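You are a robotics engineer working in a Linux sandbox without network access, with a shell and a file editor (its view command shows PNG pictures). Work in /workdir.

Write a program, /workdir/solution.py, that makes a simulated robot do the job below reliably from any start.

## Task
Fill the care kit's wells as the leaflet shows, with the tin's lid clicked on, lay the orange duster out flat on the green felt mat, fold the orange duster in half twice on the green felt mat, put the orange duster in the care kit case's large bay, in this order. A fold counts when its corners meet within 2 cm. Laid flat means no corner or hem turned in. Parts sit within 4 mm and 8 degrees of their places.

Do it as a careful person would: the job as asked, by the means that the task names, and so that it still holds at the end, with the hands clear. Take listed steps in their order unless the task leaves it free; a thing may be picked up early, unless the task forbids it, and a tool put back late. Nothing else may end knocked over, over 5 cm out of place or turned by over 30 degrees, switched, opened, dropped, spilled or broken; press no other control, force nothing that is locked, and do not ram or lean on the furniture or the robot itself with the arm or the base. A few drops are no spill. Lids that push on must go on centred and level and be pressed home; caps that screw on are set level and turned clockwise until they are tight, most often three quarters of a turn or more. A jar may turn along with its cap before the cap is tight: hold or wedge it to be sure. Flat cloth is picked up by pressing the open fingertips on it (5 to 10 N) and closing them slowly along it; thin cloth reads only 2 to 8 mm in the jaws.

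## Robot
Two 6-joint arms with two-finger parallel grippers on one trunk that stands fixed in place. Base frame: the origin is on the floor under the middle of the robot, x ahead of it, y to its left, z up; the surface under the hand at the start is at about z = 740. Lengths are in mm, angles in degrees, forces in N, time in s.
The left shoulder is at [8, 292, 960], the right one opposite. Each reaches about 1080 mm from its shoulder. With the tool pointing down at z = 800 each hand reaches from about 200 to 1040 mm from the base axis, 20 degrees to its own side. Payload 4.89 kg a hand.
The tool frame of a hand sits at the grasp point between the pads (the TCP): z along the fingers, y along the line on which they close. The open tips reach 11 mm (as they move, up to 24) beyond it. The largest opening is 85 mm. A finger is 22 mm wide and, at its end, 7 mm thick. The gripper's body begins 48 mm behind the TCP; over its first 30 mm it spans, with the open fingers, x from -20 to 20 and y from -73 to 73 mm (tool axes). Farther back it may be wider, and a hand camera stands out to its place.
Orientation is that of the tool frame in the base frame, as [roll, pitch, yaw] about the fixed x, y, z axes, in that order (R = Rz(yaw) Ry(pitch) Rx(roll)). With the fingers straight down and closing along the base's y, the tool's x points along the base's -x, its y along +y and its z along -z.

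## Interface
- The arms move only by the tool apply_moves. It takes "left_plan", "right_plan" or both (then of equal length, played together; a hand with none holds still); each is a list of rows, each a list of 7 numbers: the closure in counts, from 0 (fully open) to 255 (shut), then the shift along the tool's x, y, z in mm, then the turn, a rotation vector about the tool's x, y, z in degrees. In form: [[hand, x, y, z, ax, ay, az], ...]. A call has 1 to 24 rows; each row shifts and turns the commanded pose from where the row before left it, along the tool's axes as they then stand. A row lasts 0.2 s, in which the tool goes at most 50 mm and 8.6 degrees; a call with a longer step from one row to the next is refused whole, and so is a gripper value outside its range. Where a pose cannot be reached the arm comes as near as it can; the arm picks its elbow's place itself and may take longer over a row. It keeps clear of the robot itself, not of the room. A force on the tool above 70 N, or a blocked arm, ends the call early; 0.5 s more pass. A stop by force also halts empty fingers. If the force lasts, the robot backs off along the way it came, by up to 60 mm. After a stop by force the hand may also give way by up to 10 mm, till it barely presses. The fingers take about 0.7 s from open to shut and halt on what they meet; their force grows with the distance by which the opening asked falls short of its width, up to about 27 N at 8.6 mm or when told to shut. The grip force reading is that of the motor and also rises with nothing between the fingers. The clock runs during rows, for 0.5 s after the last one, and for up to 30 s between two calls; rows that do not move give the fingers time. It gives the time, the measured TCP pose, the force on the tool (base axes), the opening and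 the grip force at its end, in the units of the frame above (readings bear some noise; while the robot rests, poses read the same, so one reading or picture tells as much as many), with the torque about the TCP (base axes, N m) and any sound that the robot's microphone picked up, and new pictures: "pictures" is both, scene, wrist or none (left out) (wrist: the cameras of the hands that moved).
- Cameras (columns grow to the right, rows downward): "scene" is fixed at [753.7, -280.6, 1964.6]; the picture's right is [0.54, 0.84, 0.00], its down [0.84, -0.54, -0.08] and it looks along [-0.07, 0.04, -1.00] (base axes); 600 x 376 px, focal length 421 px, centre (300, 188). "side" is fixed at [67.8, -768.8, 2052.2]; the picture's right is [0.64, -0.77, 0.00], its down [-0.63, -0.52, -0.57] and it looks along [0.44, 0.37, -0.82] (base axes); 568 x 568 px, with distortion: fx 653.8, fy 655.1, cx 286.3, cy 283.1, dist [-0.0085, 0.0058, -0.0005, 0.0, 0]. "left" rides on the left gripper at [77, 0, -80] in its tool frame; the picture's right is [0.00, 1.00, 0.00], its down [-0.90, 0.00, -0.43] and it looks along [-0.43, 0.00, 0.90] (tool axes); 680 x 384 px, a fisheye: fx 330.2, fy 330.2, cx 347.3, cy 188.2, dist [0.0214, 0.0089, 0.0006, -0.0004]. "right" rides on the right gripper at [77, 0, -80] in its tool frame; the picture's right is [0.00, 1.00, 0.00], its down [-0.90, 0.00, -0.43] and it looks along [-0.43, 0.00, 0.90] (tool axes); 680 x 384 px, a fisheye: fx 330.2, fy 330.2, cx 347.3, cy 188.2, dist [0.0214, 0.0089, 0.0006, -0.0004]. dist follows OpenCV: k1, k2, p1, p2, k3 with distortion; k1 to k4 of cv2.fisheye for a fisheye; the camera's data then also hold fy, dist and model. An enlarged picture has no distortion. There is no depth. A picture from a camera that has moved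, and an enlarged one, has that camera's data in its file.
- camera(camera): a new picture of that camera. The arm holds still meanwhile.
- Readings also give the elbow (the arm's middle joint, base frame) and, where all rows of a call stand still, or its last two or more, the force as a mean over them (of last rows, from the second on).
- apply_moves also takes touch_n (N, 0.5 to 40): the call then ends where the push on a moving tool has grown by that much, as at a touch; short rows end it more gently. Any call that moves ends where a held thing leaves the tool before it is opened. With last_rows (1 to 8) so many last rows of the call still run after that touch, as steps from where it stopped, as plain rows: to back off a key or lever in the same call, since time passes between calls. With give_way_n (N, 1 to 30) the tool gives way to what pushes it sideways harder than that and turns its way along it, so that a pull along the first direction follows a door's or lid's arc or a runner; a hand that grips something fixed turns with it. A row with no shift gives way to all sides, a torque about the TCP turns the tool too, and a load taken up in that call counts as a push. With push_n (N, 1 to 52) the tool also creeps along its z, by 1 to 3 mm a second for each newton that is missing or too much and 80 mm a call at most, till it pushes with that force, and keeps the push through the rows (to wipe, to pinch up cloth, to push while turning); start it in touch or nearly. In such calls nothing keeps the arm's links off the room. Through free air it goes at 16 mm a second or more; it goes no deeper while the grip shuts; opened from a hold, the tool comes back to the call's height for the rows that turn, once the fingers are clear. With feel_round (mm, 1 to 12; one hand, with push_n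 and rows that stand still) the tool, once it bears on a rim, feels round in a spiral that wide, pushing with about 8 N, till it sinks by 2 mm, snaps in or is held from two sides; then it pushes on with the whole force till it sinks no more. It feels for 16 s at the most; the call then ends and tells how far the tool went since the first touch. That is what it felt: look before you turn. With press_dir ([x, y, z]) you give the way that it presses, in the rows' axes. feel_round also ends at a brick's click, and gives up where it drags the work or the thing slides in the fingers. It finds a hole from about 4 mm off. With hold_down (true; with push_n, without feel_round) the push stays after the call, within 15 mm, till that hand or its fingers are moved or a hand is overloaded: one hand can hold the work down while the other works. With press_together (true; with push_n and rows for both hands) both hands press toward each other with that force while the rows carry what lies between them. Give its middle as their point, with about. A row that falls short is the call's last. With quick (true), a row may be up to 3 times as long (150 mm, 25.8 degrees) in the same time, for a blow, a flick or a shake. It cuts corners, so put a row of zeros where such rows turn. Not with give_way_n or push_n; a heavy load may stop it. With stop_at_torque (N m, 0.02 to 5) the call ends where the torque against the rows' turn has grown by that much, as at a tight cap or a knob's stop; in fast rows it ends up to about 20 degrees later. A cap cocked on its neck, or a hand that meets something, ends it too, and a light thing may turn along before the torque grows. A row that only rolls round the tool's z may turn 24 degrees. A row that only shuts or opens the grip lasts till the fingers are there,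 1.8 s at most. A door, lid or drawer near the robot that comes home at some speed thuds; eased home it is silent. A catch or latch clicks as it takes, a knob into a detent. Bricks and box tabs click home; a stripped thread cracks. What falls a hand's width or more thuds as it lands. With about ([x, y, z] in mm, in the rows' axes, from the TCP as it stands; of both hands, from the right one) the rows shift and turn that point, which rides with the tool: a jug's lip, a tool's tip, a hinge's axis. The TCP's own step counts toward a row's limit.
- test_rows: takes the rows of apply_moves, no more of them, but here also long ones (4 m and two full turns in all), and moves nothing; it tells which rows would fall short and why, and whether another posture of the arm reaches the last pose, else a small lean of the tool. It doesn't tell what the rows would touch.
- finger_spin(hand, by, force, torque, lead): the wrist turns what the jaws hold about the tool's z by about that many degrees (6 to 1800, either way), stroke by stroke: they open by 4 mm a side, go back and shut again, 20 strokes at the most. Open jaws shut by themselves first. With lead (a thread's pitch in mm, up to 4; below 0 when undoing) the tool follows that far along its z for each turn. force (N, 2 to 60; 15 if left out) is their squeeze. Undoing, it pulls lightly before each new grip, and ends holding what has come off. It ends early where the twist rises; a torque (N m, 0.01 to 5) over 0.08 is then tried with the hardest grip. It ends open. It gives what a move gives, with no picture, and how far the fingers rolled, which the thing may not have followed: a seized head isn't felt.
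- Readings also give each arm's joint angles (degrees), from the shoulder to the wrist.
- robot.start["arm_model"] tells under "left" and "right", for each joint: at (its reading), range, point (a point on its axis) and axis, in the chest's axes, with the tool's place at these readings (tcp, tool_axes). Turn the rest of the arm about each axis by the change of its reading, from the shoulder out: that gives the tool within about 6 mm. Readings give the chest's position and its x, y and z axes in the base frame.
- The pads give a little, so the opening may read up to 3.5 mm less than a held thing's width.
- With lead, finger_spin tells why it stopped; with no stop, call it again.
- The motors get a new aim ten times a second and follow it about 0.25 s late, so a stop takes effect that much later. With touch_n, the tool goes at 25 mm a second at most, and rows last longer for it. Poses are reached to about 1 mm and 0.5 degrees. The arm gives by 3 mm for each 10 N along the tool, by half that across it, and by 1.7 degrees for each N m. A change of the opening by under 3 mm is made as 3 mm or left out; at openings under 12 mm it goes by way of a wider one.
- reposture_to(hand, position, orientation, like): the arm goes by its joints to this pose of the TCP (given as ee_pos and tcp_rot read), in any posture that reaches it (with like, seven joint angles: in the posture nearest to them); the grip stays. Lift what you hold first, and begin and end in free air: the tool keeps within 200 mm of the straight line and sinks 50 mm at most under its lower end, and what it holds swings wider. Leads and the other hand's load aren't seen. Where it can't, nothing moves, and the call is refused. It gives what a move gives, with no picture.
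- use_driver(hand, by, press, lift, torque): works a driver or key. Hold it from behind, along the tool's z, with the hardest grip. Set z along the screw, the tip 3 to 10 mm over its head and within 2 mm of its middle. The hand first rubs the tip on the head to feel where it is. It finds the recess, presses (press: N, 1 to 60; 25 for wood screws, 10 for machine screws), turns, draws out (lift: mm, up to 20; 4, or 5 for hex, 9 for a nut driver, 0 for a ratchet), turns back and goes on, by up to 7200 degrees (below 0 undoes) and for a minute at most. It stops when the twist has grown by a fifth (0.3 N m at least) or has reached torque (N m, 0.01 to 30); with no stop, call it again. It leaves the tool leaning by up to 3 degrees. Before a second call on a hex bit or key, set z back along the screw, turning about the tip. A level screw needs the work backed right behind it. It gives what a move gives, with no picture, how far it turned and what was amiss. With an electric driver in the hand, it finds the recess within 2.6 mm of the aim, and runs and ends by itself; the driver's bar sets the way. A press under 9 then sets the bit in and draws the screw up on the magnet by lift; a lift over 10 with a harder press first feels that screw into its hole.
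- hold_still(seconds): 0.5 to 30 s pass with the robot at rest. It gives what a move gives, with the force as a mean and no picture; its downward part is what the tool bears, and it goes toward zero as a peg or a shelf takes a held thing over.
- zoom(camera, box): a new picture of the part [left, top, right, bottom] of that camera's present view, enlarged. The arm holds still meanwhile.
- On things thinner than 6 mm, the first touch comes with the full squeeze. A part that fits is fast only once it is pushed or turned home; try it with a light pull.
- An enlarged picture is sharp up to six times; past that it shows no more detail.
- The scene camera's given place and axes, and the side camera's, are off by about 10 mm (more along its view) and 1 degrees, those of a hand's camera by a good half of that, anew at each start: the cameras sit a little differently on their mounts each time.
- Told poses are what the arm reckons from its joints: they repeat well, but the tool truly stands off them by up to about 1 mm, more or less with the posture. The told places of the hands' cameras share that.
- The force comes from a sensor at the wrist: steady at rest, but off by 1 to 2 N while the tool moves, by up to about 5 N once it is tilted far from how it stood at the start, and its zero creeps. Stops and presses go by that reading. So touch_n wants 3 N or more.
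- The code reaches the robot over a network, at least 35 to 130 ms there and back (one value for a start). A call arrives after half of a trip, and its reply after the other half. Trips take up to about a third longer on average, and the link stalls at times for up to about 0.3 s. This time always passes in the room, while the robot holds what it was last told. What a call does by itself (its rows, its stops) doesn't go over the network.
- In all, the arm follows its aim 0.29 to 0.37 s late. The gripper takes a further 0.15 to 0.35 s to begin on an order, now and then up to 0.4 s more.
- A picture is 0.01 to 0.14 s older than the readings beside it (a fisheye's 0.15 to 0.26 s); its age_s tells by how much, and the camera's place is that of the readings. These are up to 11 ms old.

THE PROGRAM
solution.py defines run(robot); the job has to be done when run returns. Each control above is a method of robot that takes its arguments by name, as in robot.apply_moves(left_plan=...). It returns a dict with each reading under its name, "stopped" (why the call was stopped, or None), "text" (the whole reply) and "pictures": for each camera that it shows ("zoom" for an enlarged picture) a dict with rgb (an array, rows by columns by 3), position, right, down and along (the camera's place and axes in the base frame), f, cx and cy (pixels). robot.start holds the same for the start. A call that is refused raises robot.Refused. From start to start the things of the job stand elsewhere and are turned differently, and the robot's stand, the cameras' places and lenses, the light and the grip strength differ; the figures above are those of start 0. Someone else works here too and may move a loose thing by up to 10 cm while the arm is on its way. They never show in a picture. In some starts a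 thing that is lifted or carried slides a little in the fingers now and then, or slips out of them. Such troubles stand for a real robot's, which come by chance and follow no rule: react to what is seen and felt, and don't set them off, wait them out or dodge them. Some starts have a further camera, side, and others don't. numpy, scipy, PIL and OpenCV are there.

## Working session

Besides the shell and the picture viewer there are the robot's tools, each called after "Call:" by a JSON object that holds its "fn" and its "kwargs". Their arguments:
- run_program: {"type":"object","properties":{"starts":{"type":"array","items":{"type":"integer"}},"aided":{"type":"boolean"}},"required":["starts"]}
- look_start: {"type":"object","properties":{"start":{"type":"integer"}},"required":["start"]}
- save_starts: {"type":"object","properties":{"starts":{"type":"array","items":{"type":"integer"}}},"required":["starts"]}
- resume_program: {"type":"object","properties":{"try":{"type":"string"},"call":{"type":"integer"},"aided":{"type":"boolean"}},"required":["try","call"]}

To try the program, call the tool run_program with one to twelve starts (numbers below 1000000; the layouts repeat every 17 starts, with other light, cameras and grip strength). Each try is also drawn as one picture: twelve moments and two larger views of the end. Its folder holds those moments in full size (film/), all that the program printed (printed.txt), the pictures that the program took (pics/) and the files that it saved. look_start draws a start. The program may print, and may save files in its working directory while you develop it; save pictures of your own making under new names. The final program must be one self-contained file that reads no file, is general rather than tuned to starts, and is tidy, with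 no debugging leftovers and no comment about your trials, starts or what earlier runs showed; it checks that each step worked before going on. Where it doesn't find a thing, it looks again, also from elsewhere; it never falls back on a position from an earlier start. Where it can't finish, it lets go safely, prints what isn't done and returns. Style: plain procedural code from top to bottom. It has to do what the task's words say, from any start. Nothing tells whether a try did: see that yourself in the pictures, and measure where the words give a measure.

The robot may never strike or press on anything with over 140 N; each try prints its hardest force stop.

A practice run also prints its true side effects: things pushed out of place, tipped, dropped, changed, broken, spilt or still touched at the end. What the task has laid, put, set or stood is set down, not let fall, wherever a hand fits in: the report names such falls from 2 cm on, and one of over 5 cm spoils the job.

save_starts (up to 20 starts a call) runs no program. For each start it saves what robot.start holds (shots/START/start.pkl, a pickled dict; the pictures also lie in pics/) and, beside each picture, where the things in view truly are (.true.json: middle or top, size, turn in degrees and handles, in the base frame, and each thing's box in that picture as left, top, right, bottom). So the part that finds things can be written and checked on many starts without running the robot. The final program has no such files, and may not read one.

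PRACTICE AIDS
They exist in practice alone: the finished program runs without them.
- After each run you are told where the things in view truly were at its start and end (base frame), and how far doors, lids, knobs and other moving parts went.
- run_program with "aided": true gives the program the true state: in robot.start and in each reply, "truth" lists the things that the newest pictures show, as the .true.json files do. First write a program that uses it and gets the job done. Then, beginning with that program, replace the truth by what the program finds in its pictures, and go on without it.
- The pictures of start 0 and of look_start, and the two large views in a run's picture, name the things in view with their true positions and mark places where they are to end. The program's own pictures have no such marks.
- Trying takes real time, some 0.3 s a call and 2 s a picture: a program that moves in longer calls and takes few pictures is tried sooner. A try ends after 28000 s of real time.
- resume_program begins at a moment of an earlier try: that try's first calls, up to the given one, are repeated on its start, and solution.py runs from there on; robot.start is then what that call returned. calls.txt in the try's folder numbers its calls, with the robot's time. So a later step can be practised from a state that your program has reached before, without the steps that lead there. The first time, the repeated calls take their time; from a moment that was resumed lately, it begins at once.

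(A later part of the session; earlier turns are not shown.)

```bash
cd /workdir; grep -B4 "BRING BACK" runs/066_start81/log.txt runs/063*/log.txt | grep "SHORT\|stretch\|BRING" | cut -c1-420 | head -20; grep -v "score\|proud\|filled\|gathered\|hem " runs/067_start72/log.txt | cut -c1-190 | tail -32; grep -B7 BRING_BACK runs/067_start92/log.txt | cut -c1-200 | head -18
```

```text
runs/066_start81/log.txt-[1439/634 #349] SHORT right [-34.6  16.1  28.8] [-0.5  0.5 16. ] 0.3 ['right hand out of reach, approached as far as the arm can: row 3 (row 3: the arm would meet the other arm; short by 4.0 mm and 0.0 degrees)'] |  | gap 45.2 45.2
runs/066_start81/log.txt-[1513/640 #352] SHORT left [-148.5   30.7   43.3] [ -38.2  -59.9 -275.5] 95.83 ['left hand out of reach, approached as far as the arm can: row 1 (row 1: the arm would meet the other arm; short by 21.0 mm and 0.0 degrees)', 'right hand out of reach, approached as far as the arm can: row 1 (row 1: the arm would meet the other arm; short by 30.0 mm and 3.0 degrees)'] |  | gap 2.9 2.0
runs/066_start81/log.txt:[1513/640 #352] BRING BACK |  | gap 2.9 2.0
runs/063_start54/log.txt:[484/167 #80] BRING BACK | stopped in row 17 (left hand): the force on the to | gap 2.5 1.9
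runs/063_start54/log.txt-[907/296 #142] SHORT left [-124.8  -61.3   77.2] [ 9.7 -1.3  1.6] 4.29 [] |  | gap 1.6 2.5
runs/063_start54/log.txt:[907/296 #142] BRING BACK |  | gap 1.6 2.5
runs/063_start58/log.txt:[2629/527 #261] BRING BACK |  | gap 85.3 2.9
runs/063_start63/log.txt:[1551/386 #190] BRING BACK |  | gap 85.2 1.6
runs/063_start64/log.txt-[500/157 #81] SHORT left [55.3 82.4 38.3] [ 165.3  -64.7 -280.8] 91.2 ['left hand out of reach, approached as far as the arm can: row 1 (row 1: the arm would meet the other arm; short by 23.0 mm and 2.0 degrees)'] |  | gap 1.6 2.0
runs/063_start64/log.txt:[500/157 #81] BRING BACK |  | gap 1.6 2.0
runs/063_start66/log.txt:[1050/304 #147] BRING BACK |  | gap 84.8 1.9
[3328/1336 #641]   stop stopped in row 6 (right hand): the held thing left the tool; the commanded pose is now the
[3328/1337 #641] BRING_BACK
[3333/1337 #642]   stop stopped in row 4 (left hand): the held thing left the tool; the commanded pose is now the 
[3350/1353 #650] view d23 0.37 [ 94.8 148.7 192.2 287.1] 19.73 | [[-165, 89, 7], [-210, 48, -129], [-222, 284, -2], [-53, 149, 3]] open 0.4 near [ 61. 127. 203.]
[3351/1353 #650] LAY_BY_HEM
[3405/1368 #656]   stop stopped in row 10 (right hand): the held thing left the tool; the commanded pose is now th
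[3405/1371 #656] BRING_BACK
[3412/1371 #657]   stop stopped in row 2 (left hand): the held thing left the tool; the commanded pose is now the 
[3433/1386 #665] view d24 0.37 [ 85.9 181.4 188.2 267.5] 23.32 | [[-159, -10, 1], [-229, 152, -2], [-6, 190, 0], [-127, 160, 20]] open 0.37 near [102. 125. 173.]
[3433/1386 #665] LAY_BY_HEM
[3480/1400 #671]   stop stopped in row 7 (right hand): the held thing left the tool; the commanded pose is now the
[3480/1402 #671] BRING_BACK
[3486/1402 #672]   stop stopped in row 3 (left hand): the held thing left the tool; the commanded pose is now the 
[3502/1417 #680] view d25 0.29 [ 83.1 147.  172.  248.4] 20.02 | [[-232, 107, -1], [-59, 240, 6], [-81, 85, 22], [-41, 131, 1]] open 0.29 near [ 61. 110. 153.]
[3502/1417 #680] LAY_BY_CORNER
[3664/1459 #694] view d26 0.41 [152.6 184.5 221.4 256.5] 17.85 | [[-223, 64, -2], [-30, 165, 1], [88, -47, 16], [-66, 102, 0]] open 0.41 near [ 73. 162. 214.]
[3664/1459 #694] LAY_BY_HEM
[3715/1473 #700]   stop stopped in row 11 (left hand): the held thing left the tool; the commanded pose is now the
[3715/1477 #700] BRING_BACK
[3754/1490 #709] view d27 0.31 [ 54.1 164.2 201.5 272.5] 63.2 | [[-67, 85, 6], [16, -16, 1], [72, -88, 1], [-86, -71, 10]] open 0.32 near [ 91. 116. 131.]
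[3754/1490 #709] LAY_BY_HEM
[3855/1505 #715]   stop stopped in row 6 (left hand): the held thing left the tool; the commanded pose is now the 
[3855/1506 #715] BRING_BACK
[3864/1506 #716]   stop stopped in row 3 (right hand): the held thing left the tool; the commanded pose is now the
[3892/1522 #724] view d28 0.34 [109.7 147.7 173.8 218.9] 13.47 | [[-35, 73, 2], [4, -13, 0], [30, -104, 1], [-155, 24, 5]] open 0.33 near [ 94.  95. 130.]
[3892/1522 #724] LAY_BY_HEM
[3974/1536 #730]   stop stopped in row 9 (left hand): the held thing left the tool; the commanded pose is now the 
[3974/1539 #730] BRING_BACK
[3974/1539 #730] WALL
[3974/1539 #730] EXC fold_and_stow Unfinished('wall time')
[3974/1539 #730] BRING_BACK
[3997/1546 #735] let go 11:59:01
[1400/723 #414] LAY_BY_HEM
[1446/737 #419]   gathered True gap 1.9 1.9
[1555/753 #426]   ahead 20976
[1585/763 #433] view d4 0.4 [148.  196.6 231.3 304.7] 65.41 | [[-45, 31, 1], [69, -13, 1], [-147, -36, 1], [-96, 148, 6]] open 0.4 near [122. 128.]
[1585/763 #433]   hem 0.61
[1585/763 #433] LAY_BY_HEM
[1631/778 #439]   gathered True gap 1.9 3.7
[1637/779 #440] BRING_BACK
[1690/796 #449] view d5 0.61 [161.8 217.1 227.3 253.8] 28.3 | [[-48, 151, 1], [60, 129, 1], [105, -56, 1], [-129, -46, 1]] open 0.57 near [110. 190. 213.]
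[1690/796 #449]   hem -0.04
[1690/796 #449] LAY_BY_HEM
[1725/811 #455]   gathered True gap 1.9 1.1
[1729/812 #456] BRING_BACK
--
[2942/1136 #622] view d17 0.27 [136.2 137.1 141.5 145.6] 5.95 | [[6, 3, 2], [-7, -16, 5], [-3, 12, 3], [4, 2, 5]] SPREAD 28
[2942/1136 #622] PUT_IN_BAY
[2996/1153 #630]   gathered True gap 85.1 4.8
[3005/1155 #631] CATCH 4 True gap 85.1 4.8
```

```bash
cd /workdir/dev; wc -l p*.py; cat p8_fold.py p9_main.py
```

```text
  211 p1_motion.py
   95 p2_camera.py
  154 p3_mat.py
  213 p4_parts.py
  485 p5_kit.py
  211 p6_cloth.py
  325 p7_flat.py
  192 p8_fold.py
   40 p9_main.py
 1926 total


# ---------------------------------------------------------------- folding the duster and putting it away

def side_toward(corners, course):
    """The middle of the side that faces this heading, its outward direction, and the middle of the side across from it."""
    middles = (corners + np.roll(corners, -1, 0)) / 2
    side = np.argmax(middles @ heading(course))
    return middles[side], unit(np.cross(corners[(side + 1) % 4] - corners[side], UP)), middles[side - 2]


def fold_place():
    """Where the middle of the first fold belongs: near the robot, and far enough from the case for the fingers."""
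    ahead = max(-152, 455 - W["mat"][0])
    rim = placed(W["case"], rectangle(CASE, RIM, 8)[0]) - W["mat"]
    nearest = rim[np.abs(rim[:, 0] - ahead - 75) < 110, 1].max(initial=-999)
    return beside_mat(ahead, np.clip(nearest + DUSTER / 2 + 42, 22, 42), 0)


def fold_first(corners):
    """Lifts the duster by its middle line, and draws the two hanging halves down onto the mat, the fold toward the robot."""
    for course in (90, 130, 50):
        left, _, right = side_toward(corners, course)
        yaw = bearing(left - right) - 90
        grips = pair_grips([left - 14 * heading(yaw + 90), right + 14 * heading(yaw + 90)], yaw)
        if grips:
            break
    if not grips or not pinch(grips):
        return let_go(HANDS)
    middle, fold = link_hands(yaw), fold_place()
    ways = [(at_height(fold + (back, 0, 0), z), 0, tilt)
            for back, z, tilt in ((255, 915, 20), (245, 900, 20), (170, 872, 22), (70, 803, 33), (25, 778, 35), (0, 773, 35))]
    if (together([(at_height(middle, 800), yaw, 0), (at_height(middle, 915), yaw, 0), ways[0]], step=20, turn=6, rest=4)
            or together(ways[1:], step=15, rest=1)):
        return bring_back(HANDS)
    let_go(HANDS, 20)


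def reopen(corners):
    """Lifts the doubled duster by its upper hem, so that it falls open, and lays it out."""
    hem, outward, _ = side_toward(corners, 0)
    grips = pair_grips([hem - 40 * outward + SIDE[hand] * 112 * np.cross(UP, outward) for hand in HANDS], bearing(outward))
    if grips:
        lay_by_hem(-outward, grips)


def fold_second(corners):
    """Turns the doubled duster's right end over onto its left one. Tells whether the hand got hold of the end."""
    end, outward, goal = side_toward(corners, -90)
    course, hemward, length = unit(goal - end), side_toward(corners, 0)[1], np.linalg.norm(goal - end)
    axes, edge = down(bearing(hemward)), end + 16 * hemward
    if not catch(edge, outward, axes, 2):
        return False
    inset = (pose("right")[0] + tip_length(0) * pose("right")[1][:, 2] - edge) @ course
    radius = length / 2 - inset

    def stage(along, up):
        point, _ = tips_on(edge + along * course + 2 * along / length * hemward, axes, 0, up)
        return point, leant("right", point, axes)

    arc = [stage(length / 2 + ahead * (radius - 6), 8 + up * radius) for ahead, up in ((-0.6, 0.5), (0, 0.8), (0.5, 0.6))]
    if glide({"right": [*arc, stage(length - inset - 18, 32)]}, step=12, rest=2):
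        bring_back(["right"])
        return False
    work_jaws({"right": (0, 20, 40, 50, 50)}, -course)
    glide({"right": [stage(length - inset + ahead, up) for ahead, up in ((25, 26), (35, 60), (35, 110))]}, step=14)
    smooth("right", goal + 53 * hemward - 72 * course, course)
    return True


def put_in_bay(corners):
    """Takes the folded duster by its near edge, and draws it over the case's rim into the large bay.

    Tells whether the hand got hold of the edge."""
    edge, outward, _ = side_toward(corners, 180)
    bay = case_point(*BAY[:2], FLOOR)
    course = min(W["case"][3] + vec(0, 180), key=lambda course: heading(course) @ (bay - W["base"]["right"]))
    last = nearest_yaw("right", bay, W["case"][3] - 90, 360)
    last = last if abs(last - azimuth("right", bay)) < 155 else nearest_yaw("right", bay, last)
    first = nearest_yaw("right", edge, bearing(outward) - 90 * np.sign(heading(course) @ heading(last + 90)), 360)
    pitch = (pinch_pose("right", edge, first) or (0, 0, 0))[2]

    def stage(tips, yaw, tilt=0):
        axes = leant("right", tips + tip_length(0) * UP, spin(heading(course + 90), tilt) @ down(yaw))
        return tips - tip_length(0) * axes[:, 2], axes

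    def lay(*ways):
        return {"right": [stage(bay + ahead * heading(course) + up * UP, last, tilt) for ahead, up, tilt in ways]}

    if not catch(edge, outward, down(first, pitch), 4):
        return False
    peel = [stage(edge - inward * outward + up * UP, first) for inward, up in ((55, 45), (115, 105), (115, 220))]
    if glide({"right": peel}, step=15) or glide(lay((-135, 220, 10), (-135, 125, 15)), step=25, rest=3):
        bring_back(["right"])
        return False
    glide(lay((-128, 110, 15), (-65, 98, 18), (-10, 62, 25), (25, 32, 30), (42, 17, 30)), step=12, rest=1)
    let_go(["right"], 20)
    return True


def duster_at_case():
    """The level cells in and about the large bay that the duster covers, and their outline; None where it isn't there."""
    bay = case_point(*BAY[:2], FLOOR + 8)
    rise("right", 960)
    W["grip"]["right"] = 0.0
    pictures = [look("right", at_height(bay, 960), azimuth("right", bay) + turn) for turn in (-40, 40)]
    cells = grid(bay, 210, 2.0)
    red = top_view(pictures, cells, redness)[0]
    orange = top_view(pictures, cells, lambda picture: evidence(picture, "duster") > 0)[0] > 0.6
    orange = ndimage.binary_opening(orange, iterations=4) & in_case(cells)
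    if orange.sum() < 400:
        return None
    labels = ndimage.label(ndimage.binary_opening(orange | (red > 0.72 * np.median(red[orange])), iterations=3))[0]
    covered = ndimage.binary_fill_holes(labels == 1 + np.bincount(labels[orange])[1:].argmax())
    return cells[covered], trace(covered, cells)


def is_halved(corners, astray):
    """Whether this is the outline of the duster folded once, with its corners together."""
    sides = np.sort(side_lengths(corners))
    return astray < 14 and 128 < sides[0] and sides[1] < 144.5 and 261 < sides[2] and sides[3] < 284


def is_quartered(corners, astray):
    """Whether this is the outline of the duster folded twice, with its corners together."""
    sides = side_lengths(corners)
    return astray < 14 and 126 < sides.min() and sides.max() < 146.5 + leeway() / 2


def lies_in_bay(outline):
    """Whether this is the outline of the folded duster, spread out and wholly within the bay's walls."""
    local = ((outline - W["case"][:3]) @ spin(UP, W["case"][3]))[:, :2] - BAY[:2]
    short, long = sorted(cv2.minAreaRect(local.astype(np.float32))[1])
    inside = (np.abs(local) < vec(*BAY[2:]) + 5).all()
    return inside and 122 < short and long < 142 + leeway() and area(outline) > 0.8 * short * long


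def take_back(covered, attempt):
    """Brings a duster that has come down badly in or about the case back to the mat."""
    spots = covered[np.argsort(np.linalg.norm(covered - covered.mean(0) - 20 * heading(120 * attempt), axis=1))]
    for spot, turn in itertools.product(spots[:len(spots) // 2], (0, 90)):
        yaw = nearest_yaw("right", spot, W["case"][3] + turn)
        if grounded(spot)[2] < TABLE + FLOOR + 4 and pinch_pose("right", spot, yaw):
            return bring_back(["right"]) if pinch({"right": (spot, yaw, 0)}) else let_go(["right"])


def check_case():
    """Makes sure where the case stands."""
    park("left")
    rise("right")
    W["grip"]["right"] = 0.0
    if not fit_case(look_into_case(0)):
        find_case()
    W["in the way"] = obstacles()


def fold_twice():
    """Lays the duster flat and folds it twice. Tells whether it got as far as the second fold."""
    fold_first(lay_flat())
    corners, astray = measure_duster()
    if is_halved(corners, astray):
        if fold_second(corners):
            return True
        corners, astray = measure_duster()
    if astray < 30 and 0.44 < area(corners) / DUSTER ** 2 < 0.65 and side_lengths(corners).max() > 250:
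        reopen(corners)
    return False


def stow():
    """Puts the duster in the bay if it is well folded. Tells whether it lies well there; if not, it's left on the mat."""
    check_case()
    corners, astray = measure_duster()
    if not is_quartered(corners, astray) or not put_in_bay(corners):
        return False
    for attempt in range(5):
        found = duster_at_case()
        if found is None:
            return False
        if attempt == 0 and lies_in_bay(found[1]):
            return True
        if time_left() < 150:
            break
        take_back(found[0], attempt)
    raise Unfinished("the duster is in the case, but its corners may lie apart")


def fold_and_stow():
    """Lays the duster flat, folds it twice and puts it away. What comes out badly is opened and done again."""
    W["give up at"] = W["reply"]["clock"] + PATIENCE
    while not (fold_twice() and stow()):
        print("The duster hasn't come out well; it is laid out anew.")


# ---------------------------------------------------------------- the job

def find_things(robot):
    """Finds the mat and the case, and fits the hand cameras' mounts to them."""
    find_mat(robot)
    park("right")
    calibrate("left")
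    park("left")
    pictures = calibrate("right")
    find_case()
    sights = [("mat", picture) for picture in pictures] + [("case", look_into_case(turn)) for turn in (0, -90, 90)]
    fit_outlines(sights, (7, 4, 2, 2), remount=True)


def let_go_safely():
    """Sets down whatever the hands hold, and takes them clear."""
    W["aim"].update({hand: pose(hand) for hand in HANDS})
    shut = [hand for hand in HANDS if W["grip"][hand] > 250 and gap(hand) > 0.7]
    if shut and gap(shut[0]) > 13:
        set_down(shut[0], W["part"])
    elif shut:
        bring_back(shut)
    for hand in HANDS:
        rise(hand)


def run(robot):
    begin(robot)
    try:
        find_things(robot)
        for name in SHAPES:
            fill(name)
        fold_and_stow()
        print("Done: the kit is filled, and the duster lies folded in the large bay.")
    except (Unfinished, robot.Refused, ValueError, IndexError) as trouble:
        undone = [name for name in SHAPES if name not in W["filled"]] + ["duster"]
        print(f"Stopped: {trouble}. Not in place: {', '.join(undone)}.")
        let_go_safely()
```

```bash
cd /workdir/dev; cat p6_cloth.py
```

```text
# ---------------------------------------------------------------- handling the duster

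def pinch_pose(hand, spot, yaw, wanted=0, opening=45):
    """The pose with both fingertips on this spot, pitched as wanted or as the arm needs; None where it can't reach."""
    for pitch in sorted(range(-40, 29, 2), key=lambda pitch: abs(pitch - wanted)):
        axes = down(yaw, pitch)
        tips = at_height(spot, MAT_TOP + 2 + 11 * abs(np.sin(np.radians(pitch)))) + np.clip(pitch / 2, -6, 6) * heading(yaw)
        point = tips - tip_length(opening) * axes[:, 2]
        if slack(hand, point + 30 * UP, axes) > 12:
            return (point, axes, pitch) if clearance(tips, axes, opening, W["in the way"]) > 4 else None
    return None


def tips_on(spot, axes, opening, up):
    """The pose with the fingertips, this far apart, so many mm over a spot of the mat."""
    return at_height(spot, MAT_TOP + up + 11 * abs(axes[2, 0])) - tip_length(opening) * axes[:, 2], axes


def work_jaws(openings, anchor=None, delay=0, **options):
    """Takes each hand's jaws through its openings. The finger that lies toward the anchor stays where it is.

    With delay, the arm waits so many rows for the fingers, and sinks as their tips draw back."""
    plans = {}
    for hand, gaps in openings.items():
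        toward = 0 if anchor is None else np.sign(anchor @ W["aim"][hand][1][:, 1])
        late = [gaps[0]] * delay + list(gaps)
        plans[hand + "_plan"] = [[counts(opening), 0, float(toward * (was - now) / 2), bool(delay) * (tip_length(was) - tip_length(now)), 0, 0, 0]
                                 for opening, was, now in zip(gaps[1:], late, late[1:])]
    W["reply"] = W["robot"].apply_moves(**plans, **options)
    for hand, gaps in openings.items():
        W["grip"][hand], W["aim"][hand] = counts(gaps[-1]), pose(hand)


def lift(hands, by, **options):
    points = {hand: W["aim"][hand][0] + by * UP for hand in hands}
    glide({hand: [(point, leant(hand, point, W["aim"][hand][1], 6))] for hand, point in points.items()}, **options)
    W["aim"].update({hand: pose(hand) for hand in hands})


def half_way_round(poses):
    """Poses on the way to these that keep the two hands well apart while the line between them turns."""
    now, then = (np.array([source[hand][0] for hand in HANDS]) for source in (W["aim"], poses))
    line = heading(bearing(now[0] - now[1]) + wrap(bearing(then[0] - then[1]) - bearing(now[0] - now[1])) / 2)
    apart = max(290, np.linalg.norm(now[0] - now[1] + then[0] - then[1]) / 2)
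    points = {hand: (now + then).mean(0) / 2 + SIDE[hand] * line * apart / 2 for hand in HANDS}
    return {hand: (point, reaching(hand, point, (yaw_of(hand) + yaw_and_lean(hand, *poses[hand])[0]) / 2))
            for hand, point in points.items()}


def hover(poses):
    """Brings the hands just over these poses. Tells whether they got there."""
    ways = {}
    for hand, (point, axes) in poses.items():
        away = point - poses.get(other(hand), (point,))[0]
        spread = unit(away) * np.clip(300 - np.linalg.norm(away), 0, 70) * (1 - unit(away)[0]) / 2
        ways[hand] = [(point + by, leant(hand, point + by, axes, spare))
                      for by, spare in ((spread + 125 * UP, 14), (40 * UP, 6), (12 * UP, 6))]
    if len(ways) > 1:
        first = half_way_round({hand: way[0] for hand, way in ways.items()})
        ways = {hand: [first[hand], *way] for hand, way in ways.items()}
    return not glide(ways, step=40, within=10)


def touch_down(hands):
    for hand in hands:
        shift(hand, -24 * UP, step=4, touch_n=4)


def gather(openings, anchor, newtons):
    """Presses the open fingertips on the cloth and closes them slowly along it. Tells whether each hand has some."""
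    for _ in range(3):
        widest = max(openings.values())
        closing = (widest, widest, *np.arange(widest, 11, -6), 0, 0, 0, 0)
        work_jaws({hand: np.minimum(closing, opening) for hand, opening in openings.items()}, anchor, push_n=newtons)
        if not W["reply"]["stopped"]:
            break
        openings = {hand: gap(hand) for hand in openings}
    lift(openings, 10, step=4)
    return all(gap(hand) > 0.7 for hand in openings)


def pinch(grips, anchor=None, opening=45):
    """Pinches up the cloth's top layer, at a spot, yaw and pitch for each hand. Tells whether each hand has cloth."""
    W["grip"].update({hand: counts(opening) for hand in grips})
    poses = {hand: pinch_pose(hand, *grip, opening)[:2] for hand, grip in grips.items()}
    if not hover(poses):
        return False
    touch_down(grips)
    return gather(dict.fromkeys(grips, opening), anchor, 7)


def stroke(hand, outward, length):
    """Pins the cloth with the inner fingertip, and strokes it outward with the other one."""
    touch_down([hand])
    work_jaws({hand: (12, 12, 12, *np.linspace(18, length, 12), length, length)}, -outward, 1, push_n=6)
    lift([hand], 60, step=20)


def load_on_fingertips(hand):
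    """The force on the hand, and its torque about the point between the fingertips, in N mm."""
    lever = tip_length(gap(hand)) * pose(hand)[1][:, 2]
    return np.array([force(hand), 1000 * vec(*W["reply"][hand + "_torque"]) - np.cross(lever, force(hand))])


def settle(hand, outward, free):
    """Rolls the pressing hand till both fingertips bear, the outer one a little more. Free is the load in the air."""
    axis, roll = np.cross(UP, outward), 0.0
    for _ in range(6):
        rows = [[W["grip"][hand], 0, 0, 0, *(turn * W["aim"][hand][1].T @ axis).tolist()] for turn in (roll, 0, 0, 0, 0)]
        W["reply"] = W["robot"].apply_moves(**{hand + "_plan": rows}, about=[0, 0, tip_length(gap(hand))], push_n=12)
        W["aim"][hand] = pose(hand)
        push, torque = load_on_fingertips(hand) - free
        excess = -(torque @ axis) / (max(push[2], 4) * (gap(hand) / 2 + 3.5)) - 0.25
        if abs(excess) < 0.35:
            return
        roll = -0.8 * np.clip(excess, -1, 1)


def catch(edge, outward, axes, layers):
    """Takes all the layers at a point of an edge with the right hand. Tells whether it has them.

    The inner finger pins the layers, and the outer one, rolled down onto the mat, sweeps their edge up against it."""
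    park("left")
    for wider in (0, 6, 12):
        opening, rolled = 42 + 2 * layers + wider, spin(np.cross(UP, outward), 0.7 + 0.52 * layers) @ axes
        W["grip"]["right"] = counts(opening)
        if not hover({"right": tips_on(edge - (opening / 2 - 5 - wider / 3) * outward, rolled, opening, 3)}):
            break
        W["reply"] = W["robot"].hold_still(seconds=0.5)
        free = load_on_fingertips("right")
        touch_down(["right"])
        settle("right", outward, free)
        if gather({"right": opening}, -outward, 12):
            lift(["right"], 16, step=5)
            bunched = gap("right") > 6.5 and not wider
            if gap("right") > 1 + 0.6 * layers and not bunched:
                return True
            lift(["right"], -8)
        stroke("right", outward, opening)
    return False


def let_go(hands, opening=45):
    """Opens the jaws and draws the hands back off the cloth."""
    work_jaws(dict.fromkeys(hands, np.linspace(0, opening, 4)))
    ways = {}
    for hand in hands:
        point, axes = W["aim"][hand]
        ways[hand] = [(point - 30 * axes[:, 2] + up * UP, axes) for up in (0, 40)]
    glide(ways, step=20)
    W["aim"].update({hand: pose(hand) for hand in hands})


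def pair_of_hands():
    """The point between the two hands and how far apart they are."""
    left, right = (pose(hand)[0] for hand in HANDS)
    return (left + right) / 2, np.linalg.norm((left - right)[:2])


def link_hands(yaw):
    """Notes how the hands stand in a pair across the heading yaw, so that they can be moved as one."""
    middle = pair_of_hands()[0]
    W["pair"] = vec(*middle, yaw, 0)
    W["link"] = {hand: (spin(UP, -yaw) @ (pose(hand)[0] - middle), spin(UP, -yaw) @ pose(hand)[1]) for hand in HANDS}
    return middle


def pair_pose(hand, middle, yaw, tilt):
    """A hand's pose in the pair when that stands across the heading yaw, the fingertips swung toward it by tilt."""
    turn = spin(heading(yaw + 90), -tilt) @ spin(UP, yaw)
    return middle + turn @ W["link"][hand][0], turn @ W["link"][hand][1]


def together(ways, **options):
    """Moves the pair of hands with its middle through the ways: a point, a yaw and a tilt each."""
    poses = {hand: [] for hand in HANDS}
    for middle, yaw, tilt in ways:
        last, W["pair"] = W["pair"], vec(*middle, yaw, tilt)
        for way, hand in itertools.product(np.linspace(last, W["pair"], 2 + int(abs(yaw - last[3]) / 16))[1:], HANDS):
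            point, axes = pair_pose(hand, way[:3], *way[3:])
            poses[hand].append((point, leant(hand, point, axes)))
    return glide(poses, within=25, **options)


def sweep(hand, points, yaw, pitch=0.0, **options):
    return glide({hand: [(point, reaching(hand, point, yaw, pitch)) for point in points]}, within=25, **options)


def move_duster_aside():
    """Peels the heap off the parts that it may cover, and lays it on the mat's far right quarter."""
    heap, W["in the way"] = W["duster"], obstacles()
    outside = heap[~on_mat(heap, -10)]
    covered = (outside if len(outside) > 30 else heap).mean(0)
    inset = MAT_HALF - np.abs(heap - W["mat"])[:, :2].max(1)
    depth = np.array([np.sum(np.linalg.norm(heap - cell, axis=1) < 22) for cell in heap]) / 95
    merit = np.minimum(inset, 75) + 150 * np.minimum(depth, 0.95) - 0.3 * np.linalg.norm(heap - covered, axis=1)
    for spot in heap[np.argsort(-merit)]:
        yaws = azimuth("right", spot) + vec(0, 30, -30, 60, -60, 90)
        yaws = [yaw for yaw in yaws if pinch_pose("right", spot, yaw, 0, 62)]
        if yaws:
            break
    else:
        return
    park("left", spot)
    pinch({"right": (spot, yaws[0], 0)}, opening=50)
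    sweep("right", [at_height(spot, 800), at_height(covered, 880), at_height(covered, 1090)], yaws[0], step=20)
    sweep("right", [beside_mat(-110, -40, 1090), beside_mat(-60, -40, 930), beside_mat(110, -40, 790)], yaws[0], step=35)
    set_jaws("right", 50)
    rise("right")
```

```bash
cd /workdir/dev; cat p7_flat.py
```

```text
# ---------------------------------------------------------------- laying the duster flat

DUSTER, CELL, STEP = 270.0, 1.5, 3.0
PATIENCE = 1500.0  # the seconds that the work on the duster may take


def time_left():
    return W["give up at"] - W["reply"]["clock"]


def leeway():
    """How many mm more than usual the duster's outline may be off: none at first, a few when time runs short."""
    return float(np.interp(time_left(), [250, 750], [5, 0]))


def redness(picture):
    """By how much red exceeds green; where red is over-exposed, that is judged by the lack of blue."""
    red, green, blue = np.moveaxis(colours(picture), -1, 0)
    guess = np.where(picture["rgb"][..., 0] > 248, 0.55 * (red - blue), -1)
    return np.maximum(red - green, guess) / (red + green + blue + 0.15)


def trace(covered, cells):
    """The outline of the covered cells, counter-clockwise at even steps."""
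    border = max(cv2.findContours(covered.astype(np.uint8), cv2.RETR_EXTERNAL, cv2.CHAIN_APPROX_NONE)[0], key=len)[:, 0]
    points = ndimage.gaussian_filter1d(cells[border[:, 1], border[:, 0]], 1, axis=0, mode="wrap")
    points = points if area(points) > 0 else points[::-1]
    along = np.concatenate([[0], np.cumsum(np.linalg.norm(np.diff(points, axis=0), axis=1))])
    return np.column_stack([np.interp(np.arange(0, along[-1], STEP), along, column) for column in points.T])


def outline_of(pictures, centre):
    """The duster's outline, counter-clockwise at even steps, and how creased it is just inside each point."""
    cells = grid(centre, (255, 300), CELL)
    views = [top_view([picture], cells, redness) for picture in pictures]
    palest, reddest = np.min([np.where(seen, value, 2) for value, seen in views], 0), np.max([value for value, _ in views], 0)
    least = np.where(on_mat(cells, -5) & (reddest > 0.17), -0.01, np.where(on_table(cells, 4), 0.06, 0.165))
    orange = np.where(in_case(cells, 25), reddest > 0.165, (palest > least) & (palest < 2))
    labels, count = ndimage.label(ndimage.binary_opening(orange & on_table(cells, -15), iterations=2))
    if not count:
        return None
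    covered = ndimage.binary_fill_holes(labels == 1 + np.argmax(np.bincount(labels.ravel())[1:]))
    points = trace(covered, cells)
    shade = [top_view([picture], cells, lambda picture: np.log(colours(picture)[..., 0] + 0.05))[0] for picture in pictures]
    inner = ndimage.binary_erosion(covered, iterations=4)
    slope = np.max([ndimage.gaussian_gradient_magnitude(one, 1) * ndimage.binary_erosion(seen, iterations=4)
                    for one, (_, seen) in zip(shade, views)], 0)
    creased = cv2.blur(np.clip(slope / 0.02 - 0.5, 0, 1) * inner, (41, 41)) / (cv2.blur(1.0 * inner, (41, 41)) + 1e-3)
    return points, sample(creased.astype(np.float32), ((points - cells[0, 0]) / CELL)[:, 1::-1])


def area(points):
    return np.cross(points, np.roll(points, -1, 0))[:, 2].sum() / 2


def view_duster():
    """Looks down on the mat with both hands. Returns the duster's outline and its creases."""
    middle, span = pair_of_hands()
    points = {hand: at_height(middle + (pose(hand)[0] - middle) * max(1, 240 / span), max(CRUISE, pose(hand)[0][2]))
              for hand in HANDS}
    glide({hand: [(point, reaching(hand, point, yaw_of(hand)))] for hand, point in points.items()}, within=25)
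    W["grip"].update(left=0.0, right=0.0)
    for ahead, left in ((-125, 0), (-60, 60), (-170, -40)):
        points = {hand: beside_mat(ahead, left + SIDE[hand] * 115, 1050) for hand in HANDS}
        poses = {hand: (point, reaching(hand, point, 0)) for hand, point in points.items()}
        first = half_way_round(poses)
        glide({hand: [first[hand], poses[hand]] for hand in HANDS}, rest=1)
        pictures = [take(hand) for hand in HANDS]
        found = outline_of(pictures, beside_mat(0, 30, MAT_TOP + 3))
        if found is not None and area(found[0]) > 6000:
            return found
    raise Unfinished("the duster isn't found")


def directions(vectors):
    return vectors / np.maximum(np.linalg.norm(vectors, axis=-1, keepdims=True), 1e-9)


def bends(outline, leg):
    """The inner angle at each point of the outline, over legs of so many steps, and the direction that halves it."""
    back, ahead = (directions(np.roll(outline, steps, 0) - outline) for steps in (leg, -leg))
    angle = np.degrees(np.arctan2(np.cross(ahead, back)[:, 2], np.sum(ahead * back, 1))) % 360
    return angle, np.cross(UP, directions(ahead - back))


def pinch_places(outline, creased):
    """For each point of the outline: how much it looks like a corner of one layer, where to pinch it, and the yaw."""
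    angle, inward = bends(outline, 14)
    merit = (1 - np.minimum(creased, 0.7)) / (1 + ((angle - 90) / 26) ** 2) / (1 + ((bends(outline, 6)[0] - 95) / 35) ** 2)
    spots = outline + inward * np.clip(12 + 21 / np.tan(np.radians(angle[:, None] / 2)), 12, 46)
    return merit, spots, np.degrees(np.arctan2(inward[:, 1], inward[:, 0]))


def hindrance(spots):
    """What speaks against pinching at these spots: the mat's edge, the table's, the case, or a miss there before."""
    missed = sum(np.linalg.norm((spots - miss)[..., :2], axis=-1) < 25 for miss in W["missed"])
    return -0.3 * ~on_mat(spots, -5) - 5 * ~on_table(spots, 24) - 5 * in_case(spots, 35) - missed


def reachable_yaw(hand, spot, yaw, later=0.0):
    """The yaw nearest to this one, either way round, at which the hand can pinch here and later turn by so much."""
    middle = azimuth(hand, spot)
    for change in (0, 180, -180, 15, -15, 30, -30):
        turned = middle + wrap(yaw - middle) + change
        if max(abs(turned - middle), abs(turned + later - middle)) < 160 and pinch_pose(hand, spot, turned):
            return turned
    return None


def pair_grips(spots, yaw, pitch=0):
    """The grips of two hands at these spots, closing along the heading yaw; None where the arms can't take them.

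    Where there is room, the right hand's camera is turned toward the left hand, away from the case."""
    for sides in ((1, 1), (1, -1)):
        grips, room = {}, np.linalg.norm(spots[0] - spots[1]) - 70 * (sides[1] > 0)
        for hand, spot, side in zip(HANDS, spots, sides):
            grips[hand] = (spot, yaw - 90 * side, pitch * side * SIDE[hand])
            found = pinch_pose(hand, *grips[hand])
            if found is None or abs(grips[hand][1] - azimuth(hand, found[0])) > 168:
                room = -999
                break
            room += 200 * np.sin(np.radians(found[2])) * side * SIDE[hand]
        if room > 150:
            return grips
    return None


def best_hem(outline, creased):
    """The straight stretch of the outline that is most like a whole hem: its merit, its inward direction and the grips."""
    corners, count, choices = pinch_places(outline, creased)[0], len(outline), []
    inner = np.tan(np.radians(np.clip(bends(outline, 14)[0], 45, 89.9)))
    inset = np.round(np.clip(13 + 45 / inner, 13, 42) / STEP).astype(int)
    for steps in range(48, min(104, count // 2)):
        indices = (np.arange(count)[:, None] + np.arange(steps + 1)) % count
        first, last = indices[:, 0], indices[:, -1]
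        chord = outline[last] - outline
        astray = np.abs(np.cross(directions(chord)[:, None], outline[indices] - outline[:, None])[..., 2]).max(1)
        inward = np.cross(UP, directions(outline[indices[:, -9]] - outline[indices[:, 8]]))
        spots = outline[np.column_stack([first + inset, last - inset[last]]) % count] + 31 * inward[:, None]
        merit = (corners + corners[last] - astray / 50 - creased[indices].mean(1) + hindrance(spots).sum(1)
                 - np.minimum(np.abs(np.linalg.norm(chord, axis=1) - 266) / 90, 0.6))
        fit = np.linalg.norm(spots[:, 1] - spots[:, 0], axis=1) > 90
        choices += [(merit[index], inward[index], spots[index]) for index in np.flatnonzero(fit)]
    for merit, inward, spots in sorted(choices, key=lambda choice: -choice[0])[:800]:
        for ordered in (spots, spots[::-1]):
            line = ordered[0] - ordered[1]
            yaw = wrap(bearing(line) - 90)
            grips = abs(yaw) < 97 and pair_grips(ordered, yaw, 12 * (np.linalg.norm(line) < 160))
            if grips:
                return merit, inward, grips
    return -9, None, None


def over_mat(*ways):
    return [(beside_mat(ahead, 35, z), 0, 0) for ahead, z in ways]


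def bring_back(hands):
    """Draws the duster onto the mat and lets it go there, after a move that was cut short."""
    lift(hands, 1060 - W["aim"][hands[0]][0][2])
    for ahead, z in ((-150, 1060), (60, 790)):
        points = {hand: beside_mat(ahead, 35 + 80 * SIDE[hand] * (len(hands) - 1), z) for hand in hands}
        glide({hand: [(point, reaching(hand, point, yaw_of(hand)))] for hand, point in points.items()}, within=25)
    let_go(hands)


def area_ahead():
    """How much of the mat ahead of the hands the duster covers, in square mm."""
    cells = grid(beside_mat(33, 35, MAT_TOP + 3), (140, 200), 4.0)
    pictures = [take(hand) for hand in HANDS]
    return 16 * np.sum((top_view(pictures, cells, redness)[0] > 0.06) & ~in_case(cells, 10))


def lay_by_hem(inward, grips):
    """Lifts the duster by a hem, pulls that taut, and draws each face over the mat in turn, which opens the other hem.

    If enough of it then lies on the mat to hold it there, it lets the held hem hang over the table's edge and slides
    the duster in, which opens that one too."""
    if not pinch(grips, inward):
        W["missed"] += [grip[0] for grip in grips.values()]
        return let_go(HANDS)
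    yaw, span = grips["left"][1] + 90, pair_of_hands()[1]
    middle = at_height(link_hands(yaw), 860) + 40 * inward
    ways = [(middle, yaw, 0), (at_height((middle + beside_mat(-100, 35, 0)) / 2, 1020), 0.7 * yaw, 0), *over_mat((-110, 1060))]
    if together(ways, step=35):
        return bring_back(HANDS)
    glide({hand: [(W["aim"][hand][0] + SIDE[hand] * vec(0, 330 - span, 0) / 2, W["aim"][hand][1])] for hand in HANDS},
          step=4, touch_n=3.5)
    taut = pair_of_hands()[1] - 6
    W["link"] = {hand: (vec(0, SIDE[hand] * taut / 2, 0), W["link"][hand][1]) for hand in HANDS}
    for ways in (over_mat((-265, 1060), (-265, 880)), over_mat((-200, 870), (100, 880), (170, 960), (180, 1040), (180, 1040)),
                 over_mat((-50, 810), (-140, 795), (-140, 795))):
        if together(ways, step=35):
            return bring_back(HANDS)
    long_enough = area_ahead() > 24000
    together(over_mat((-200, 785), (-255, 770)) if long_enough else over_mat((-150, 770)), step=35)
    let_go(HANDS)
    if long_enough:
        outline = view_duster()[0]
        ahead, left, _ = (outline - W["mat"]).T
        slide(outline, vec(100 - np.percentile(ahead, 85), 28 - (left.min() + left.max()) / 2, 0))


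def slide(outline, travel):
    """Presses on the duster's two leading corners and slides it along the mat. Going outward, the fingertips trail."""
    course = 90 * np.round(bearing(travel) / 90)
    outward = [heading(course + turn) for turn in (45, -45)]
    spots = [outline[np.argmax(outline @ way)] - 30 * way for way in outward]
    line = spots[0] - spots[1]
    if np.linalg.norm(line) < 130:
        return
    poses = {}
    for hand, spot in zip(HANDS, spots if line @ (-0.5, 1, 0) > 0 else spots[::-1]):
        W["grip"][hand] = counts(12)
        axes = leant(hand, at_height(spot + travel * (course == 0), 775), down(0, -15 * (course == 0)), 32 + 20 * (course != 0))
        poses[hand] = tips_on(spot, axes, 12, 2 + 9 * abs(axes[2, 1]))
    if hover(poses):
        touch_down(HANDS)
        glide({hand: [(point, axes)] * 2 + [(point + travel, axes)] for hand, (point, axes) in W["aim"].items()}, step=10, push_n=8)
    lift(HANDS, 70, step=25)


def lay_by_corner(outline, creased):
    """Lifts the duster by its likeliest corner, so that it falls out of its folds, and draws it over the mat."""
    merits, spots, yaws = pinch_places(outline, creased)
    ways = [beside_mat(*way) for way in ((-265, 170, 1110), (-265, 170, 830), (-190, 125, 795), (55, -25, 785), (65, -30, 770))]
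    hands = HANDS if np.linalg.norm((ways[0] - W["base"]["left"])[:2]) < 400 else HANDS[::-1]
    for index, hand in itertools.product(np.argsort(-merits - hindrance(spots)), hands):
        spot, yaw = spots[index], reachable_yaw(hand, spots[index], yaws[index])
        if yaw is not None:
            break
    park(other(hand), spot)
    if not pinch({hand: (spot, yaw, 0)}):
        W["missed"].append(spot)
        return let_go([hand])
    inward, middle = heading(yaws[index]), azimuth(hand, W["mat"])
    course = middle + np.clip(wrap(-30 + yaw - yaws[index] - middle), -140, 140)
    if (sweep(hand, [at_height(spot + 30 * inward, 880), at_height(spot + 40 * inward, 1110)], yaw, step=35)
            or sweep(hand, ways[:1], course, rest=2) or sweep(hand, ways[1:], course, step=35)):
        return bring_back([hand])
    let_go([hand])


def smooth(hand, spot, outward):
    """Irons the cloth with a fingertip from this spot outward. Tells whether the hand can reach there."""
    yaw = nearest_yaw(hand, spot, bearing(outward) + 90)
    ends = [pinch_pose(hand, spot + by * outward, yaw, 0, 12) for by in (0, 32)]
    found = all(ends) and pinch_pose(hand, spot, yaw, max(ends[0][2], ends[1][2], key=abs), 12)
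    if found:
        park(other(hand), spot)
        W["grip"][hand] = counts(12)
        if hover({hand: tips_on(spot, spin(np.cross(UP, outward), 0.3) @ found[1], 12, 3)}):
            stroke(hand, outward, 72)
    return bool(found)


def smooth_corner(outline, corners):
    """Strokes the duster's bluntest corner open. Tells whether a hand can reach it."""
    gaps = np.linalg.norm(outline - corners[:, None], axis=2).min(1)
    outward = unit(corners[gaps.argmax()] - corners.mean(0))
    spot = corners[gaps.argmax()] - (2 * gaps.max() + 16) * outward
    return smooth(max(HANDS, key=lambda hand: slack(hand, spot, down(0))), spot, outward)


def fit_corners(outline):
    """The corners of the four-sided figure that fits the outline, and how far the outline strays from it."""
    box = cv2.boxPoints(cv2.minAreaRect(outline[:, :2].astype(np.float32)))
    corners = np.column_stack([box, np.full(4, outline[0, 2])])
    corners = corners if area(corners) > 0 else corners[::-1]
    for _ in range(3):
        sides = directions(np.roll(corners, -1, 0) - corners)
        offsets = np.cross(sides[:, None], outline - corners[:, None])[..., 2]
        lines = []
        for side in range(4):
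            own = outline[np.abs(offsets).argmin(0) == side, :2]
            if len(own) < 5:
                return corners, 99.0
            dx, dy, x, y = cv2.fitLine(own.astype(np.float32), cv2.DIST_HUBER, 2, 0.01, 0.01).ravel()
            lines.append(np.cross((x, y, 1), (x + dx, y + dy, 1)))
        crossings = np.cross(np.roll(lines, 1, 0), lines)
        corners[:, :2] = crossings[:, :2] / (crossings[:, 2:] + 1e-9)
    missing = np.linalg.norm(outline - corners[:, None], axis=2).min(1)
    return corners, max(np.abs(offsets).min(0).max(), missing.max())


def side_lengths(corners):
    return np.linalg.norm(np.roll(corners, -1, 0) - corners, axis=1)


def measure_duster():
    """The duster's corners, and how far it is from four-sided."""
    return fit_corners(view_duster()[0])


def lay_flat():
    """Works the duster till it lies open on the mat. Returns its corners."""
    W["missed"], W["in the way"], shares, strokes = [], obstacles(), [], 0
    while time_left() > 0:
        outline, creased = view_duster()
        corners, astray = fit_corners(outline)
        share, missed = area(outline) / DUSTER ** 2, len(W["missed"])
        play_room = MAT_HALF - 10 - np.ptp(corners, axis=0).max() / 2
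        if side_lengths(corners).min() > DUSTER - 14 and astray < 28 and play_room > -4:
            if not on_mat(corners, 2).all():
                goal = W["mat"] + np.clip(vec(-35, 28, 0), -abs(play_room), abs(play_room))
                slide(outline, (goal - corners.mean(0)) * (1, 1, 0))
                continue
            lenience = leeway() / 2 + 4 * (strokes // 6)
            if astray < 11 + lenience and side_lengths(corners).min() > 262 - lenience:
                return corners
            strokes += 1
            if strokes % 3 and smooth_corner(outline, corners):
                continue
        merit, inward, grips = best_hem(outline, creased)
        stuck = len(shares) > 2 and share < min(max(shares[:-2]) + 0.03, 0.6)
        if share > 0.3 and merit > -0.9 and not stuck and (shares or share > 0.45):
            lay_by_hem(inward, grips)
            shares.append(share)
        else:
            lay_by_corner(outline, creased)
            shares = [0.0]
        W["missed"] = W["missed"] if len(W["missed"]) > missed else []
    raise Unfinished("the duster doesn't come to lie flat")
```

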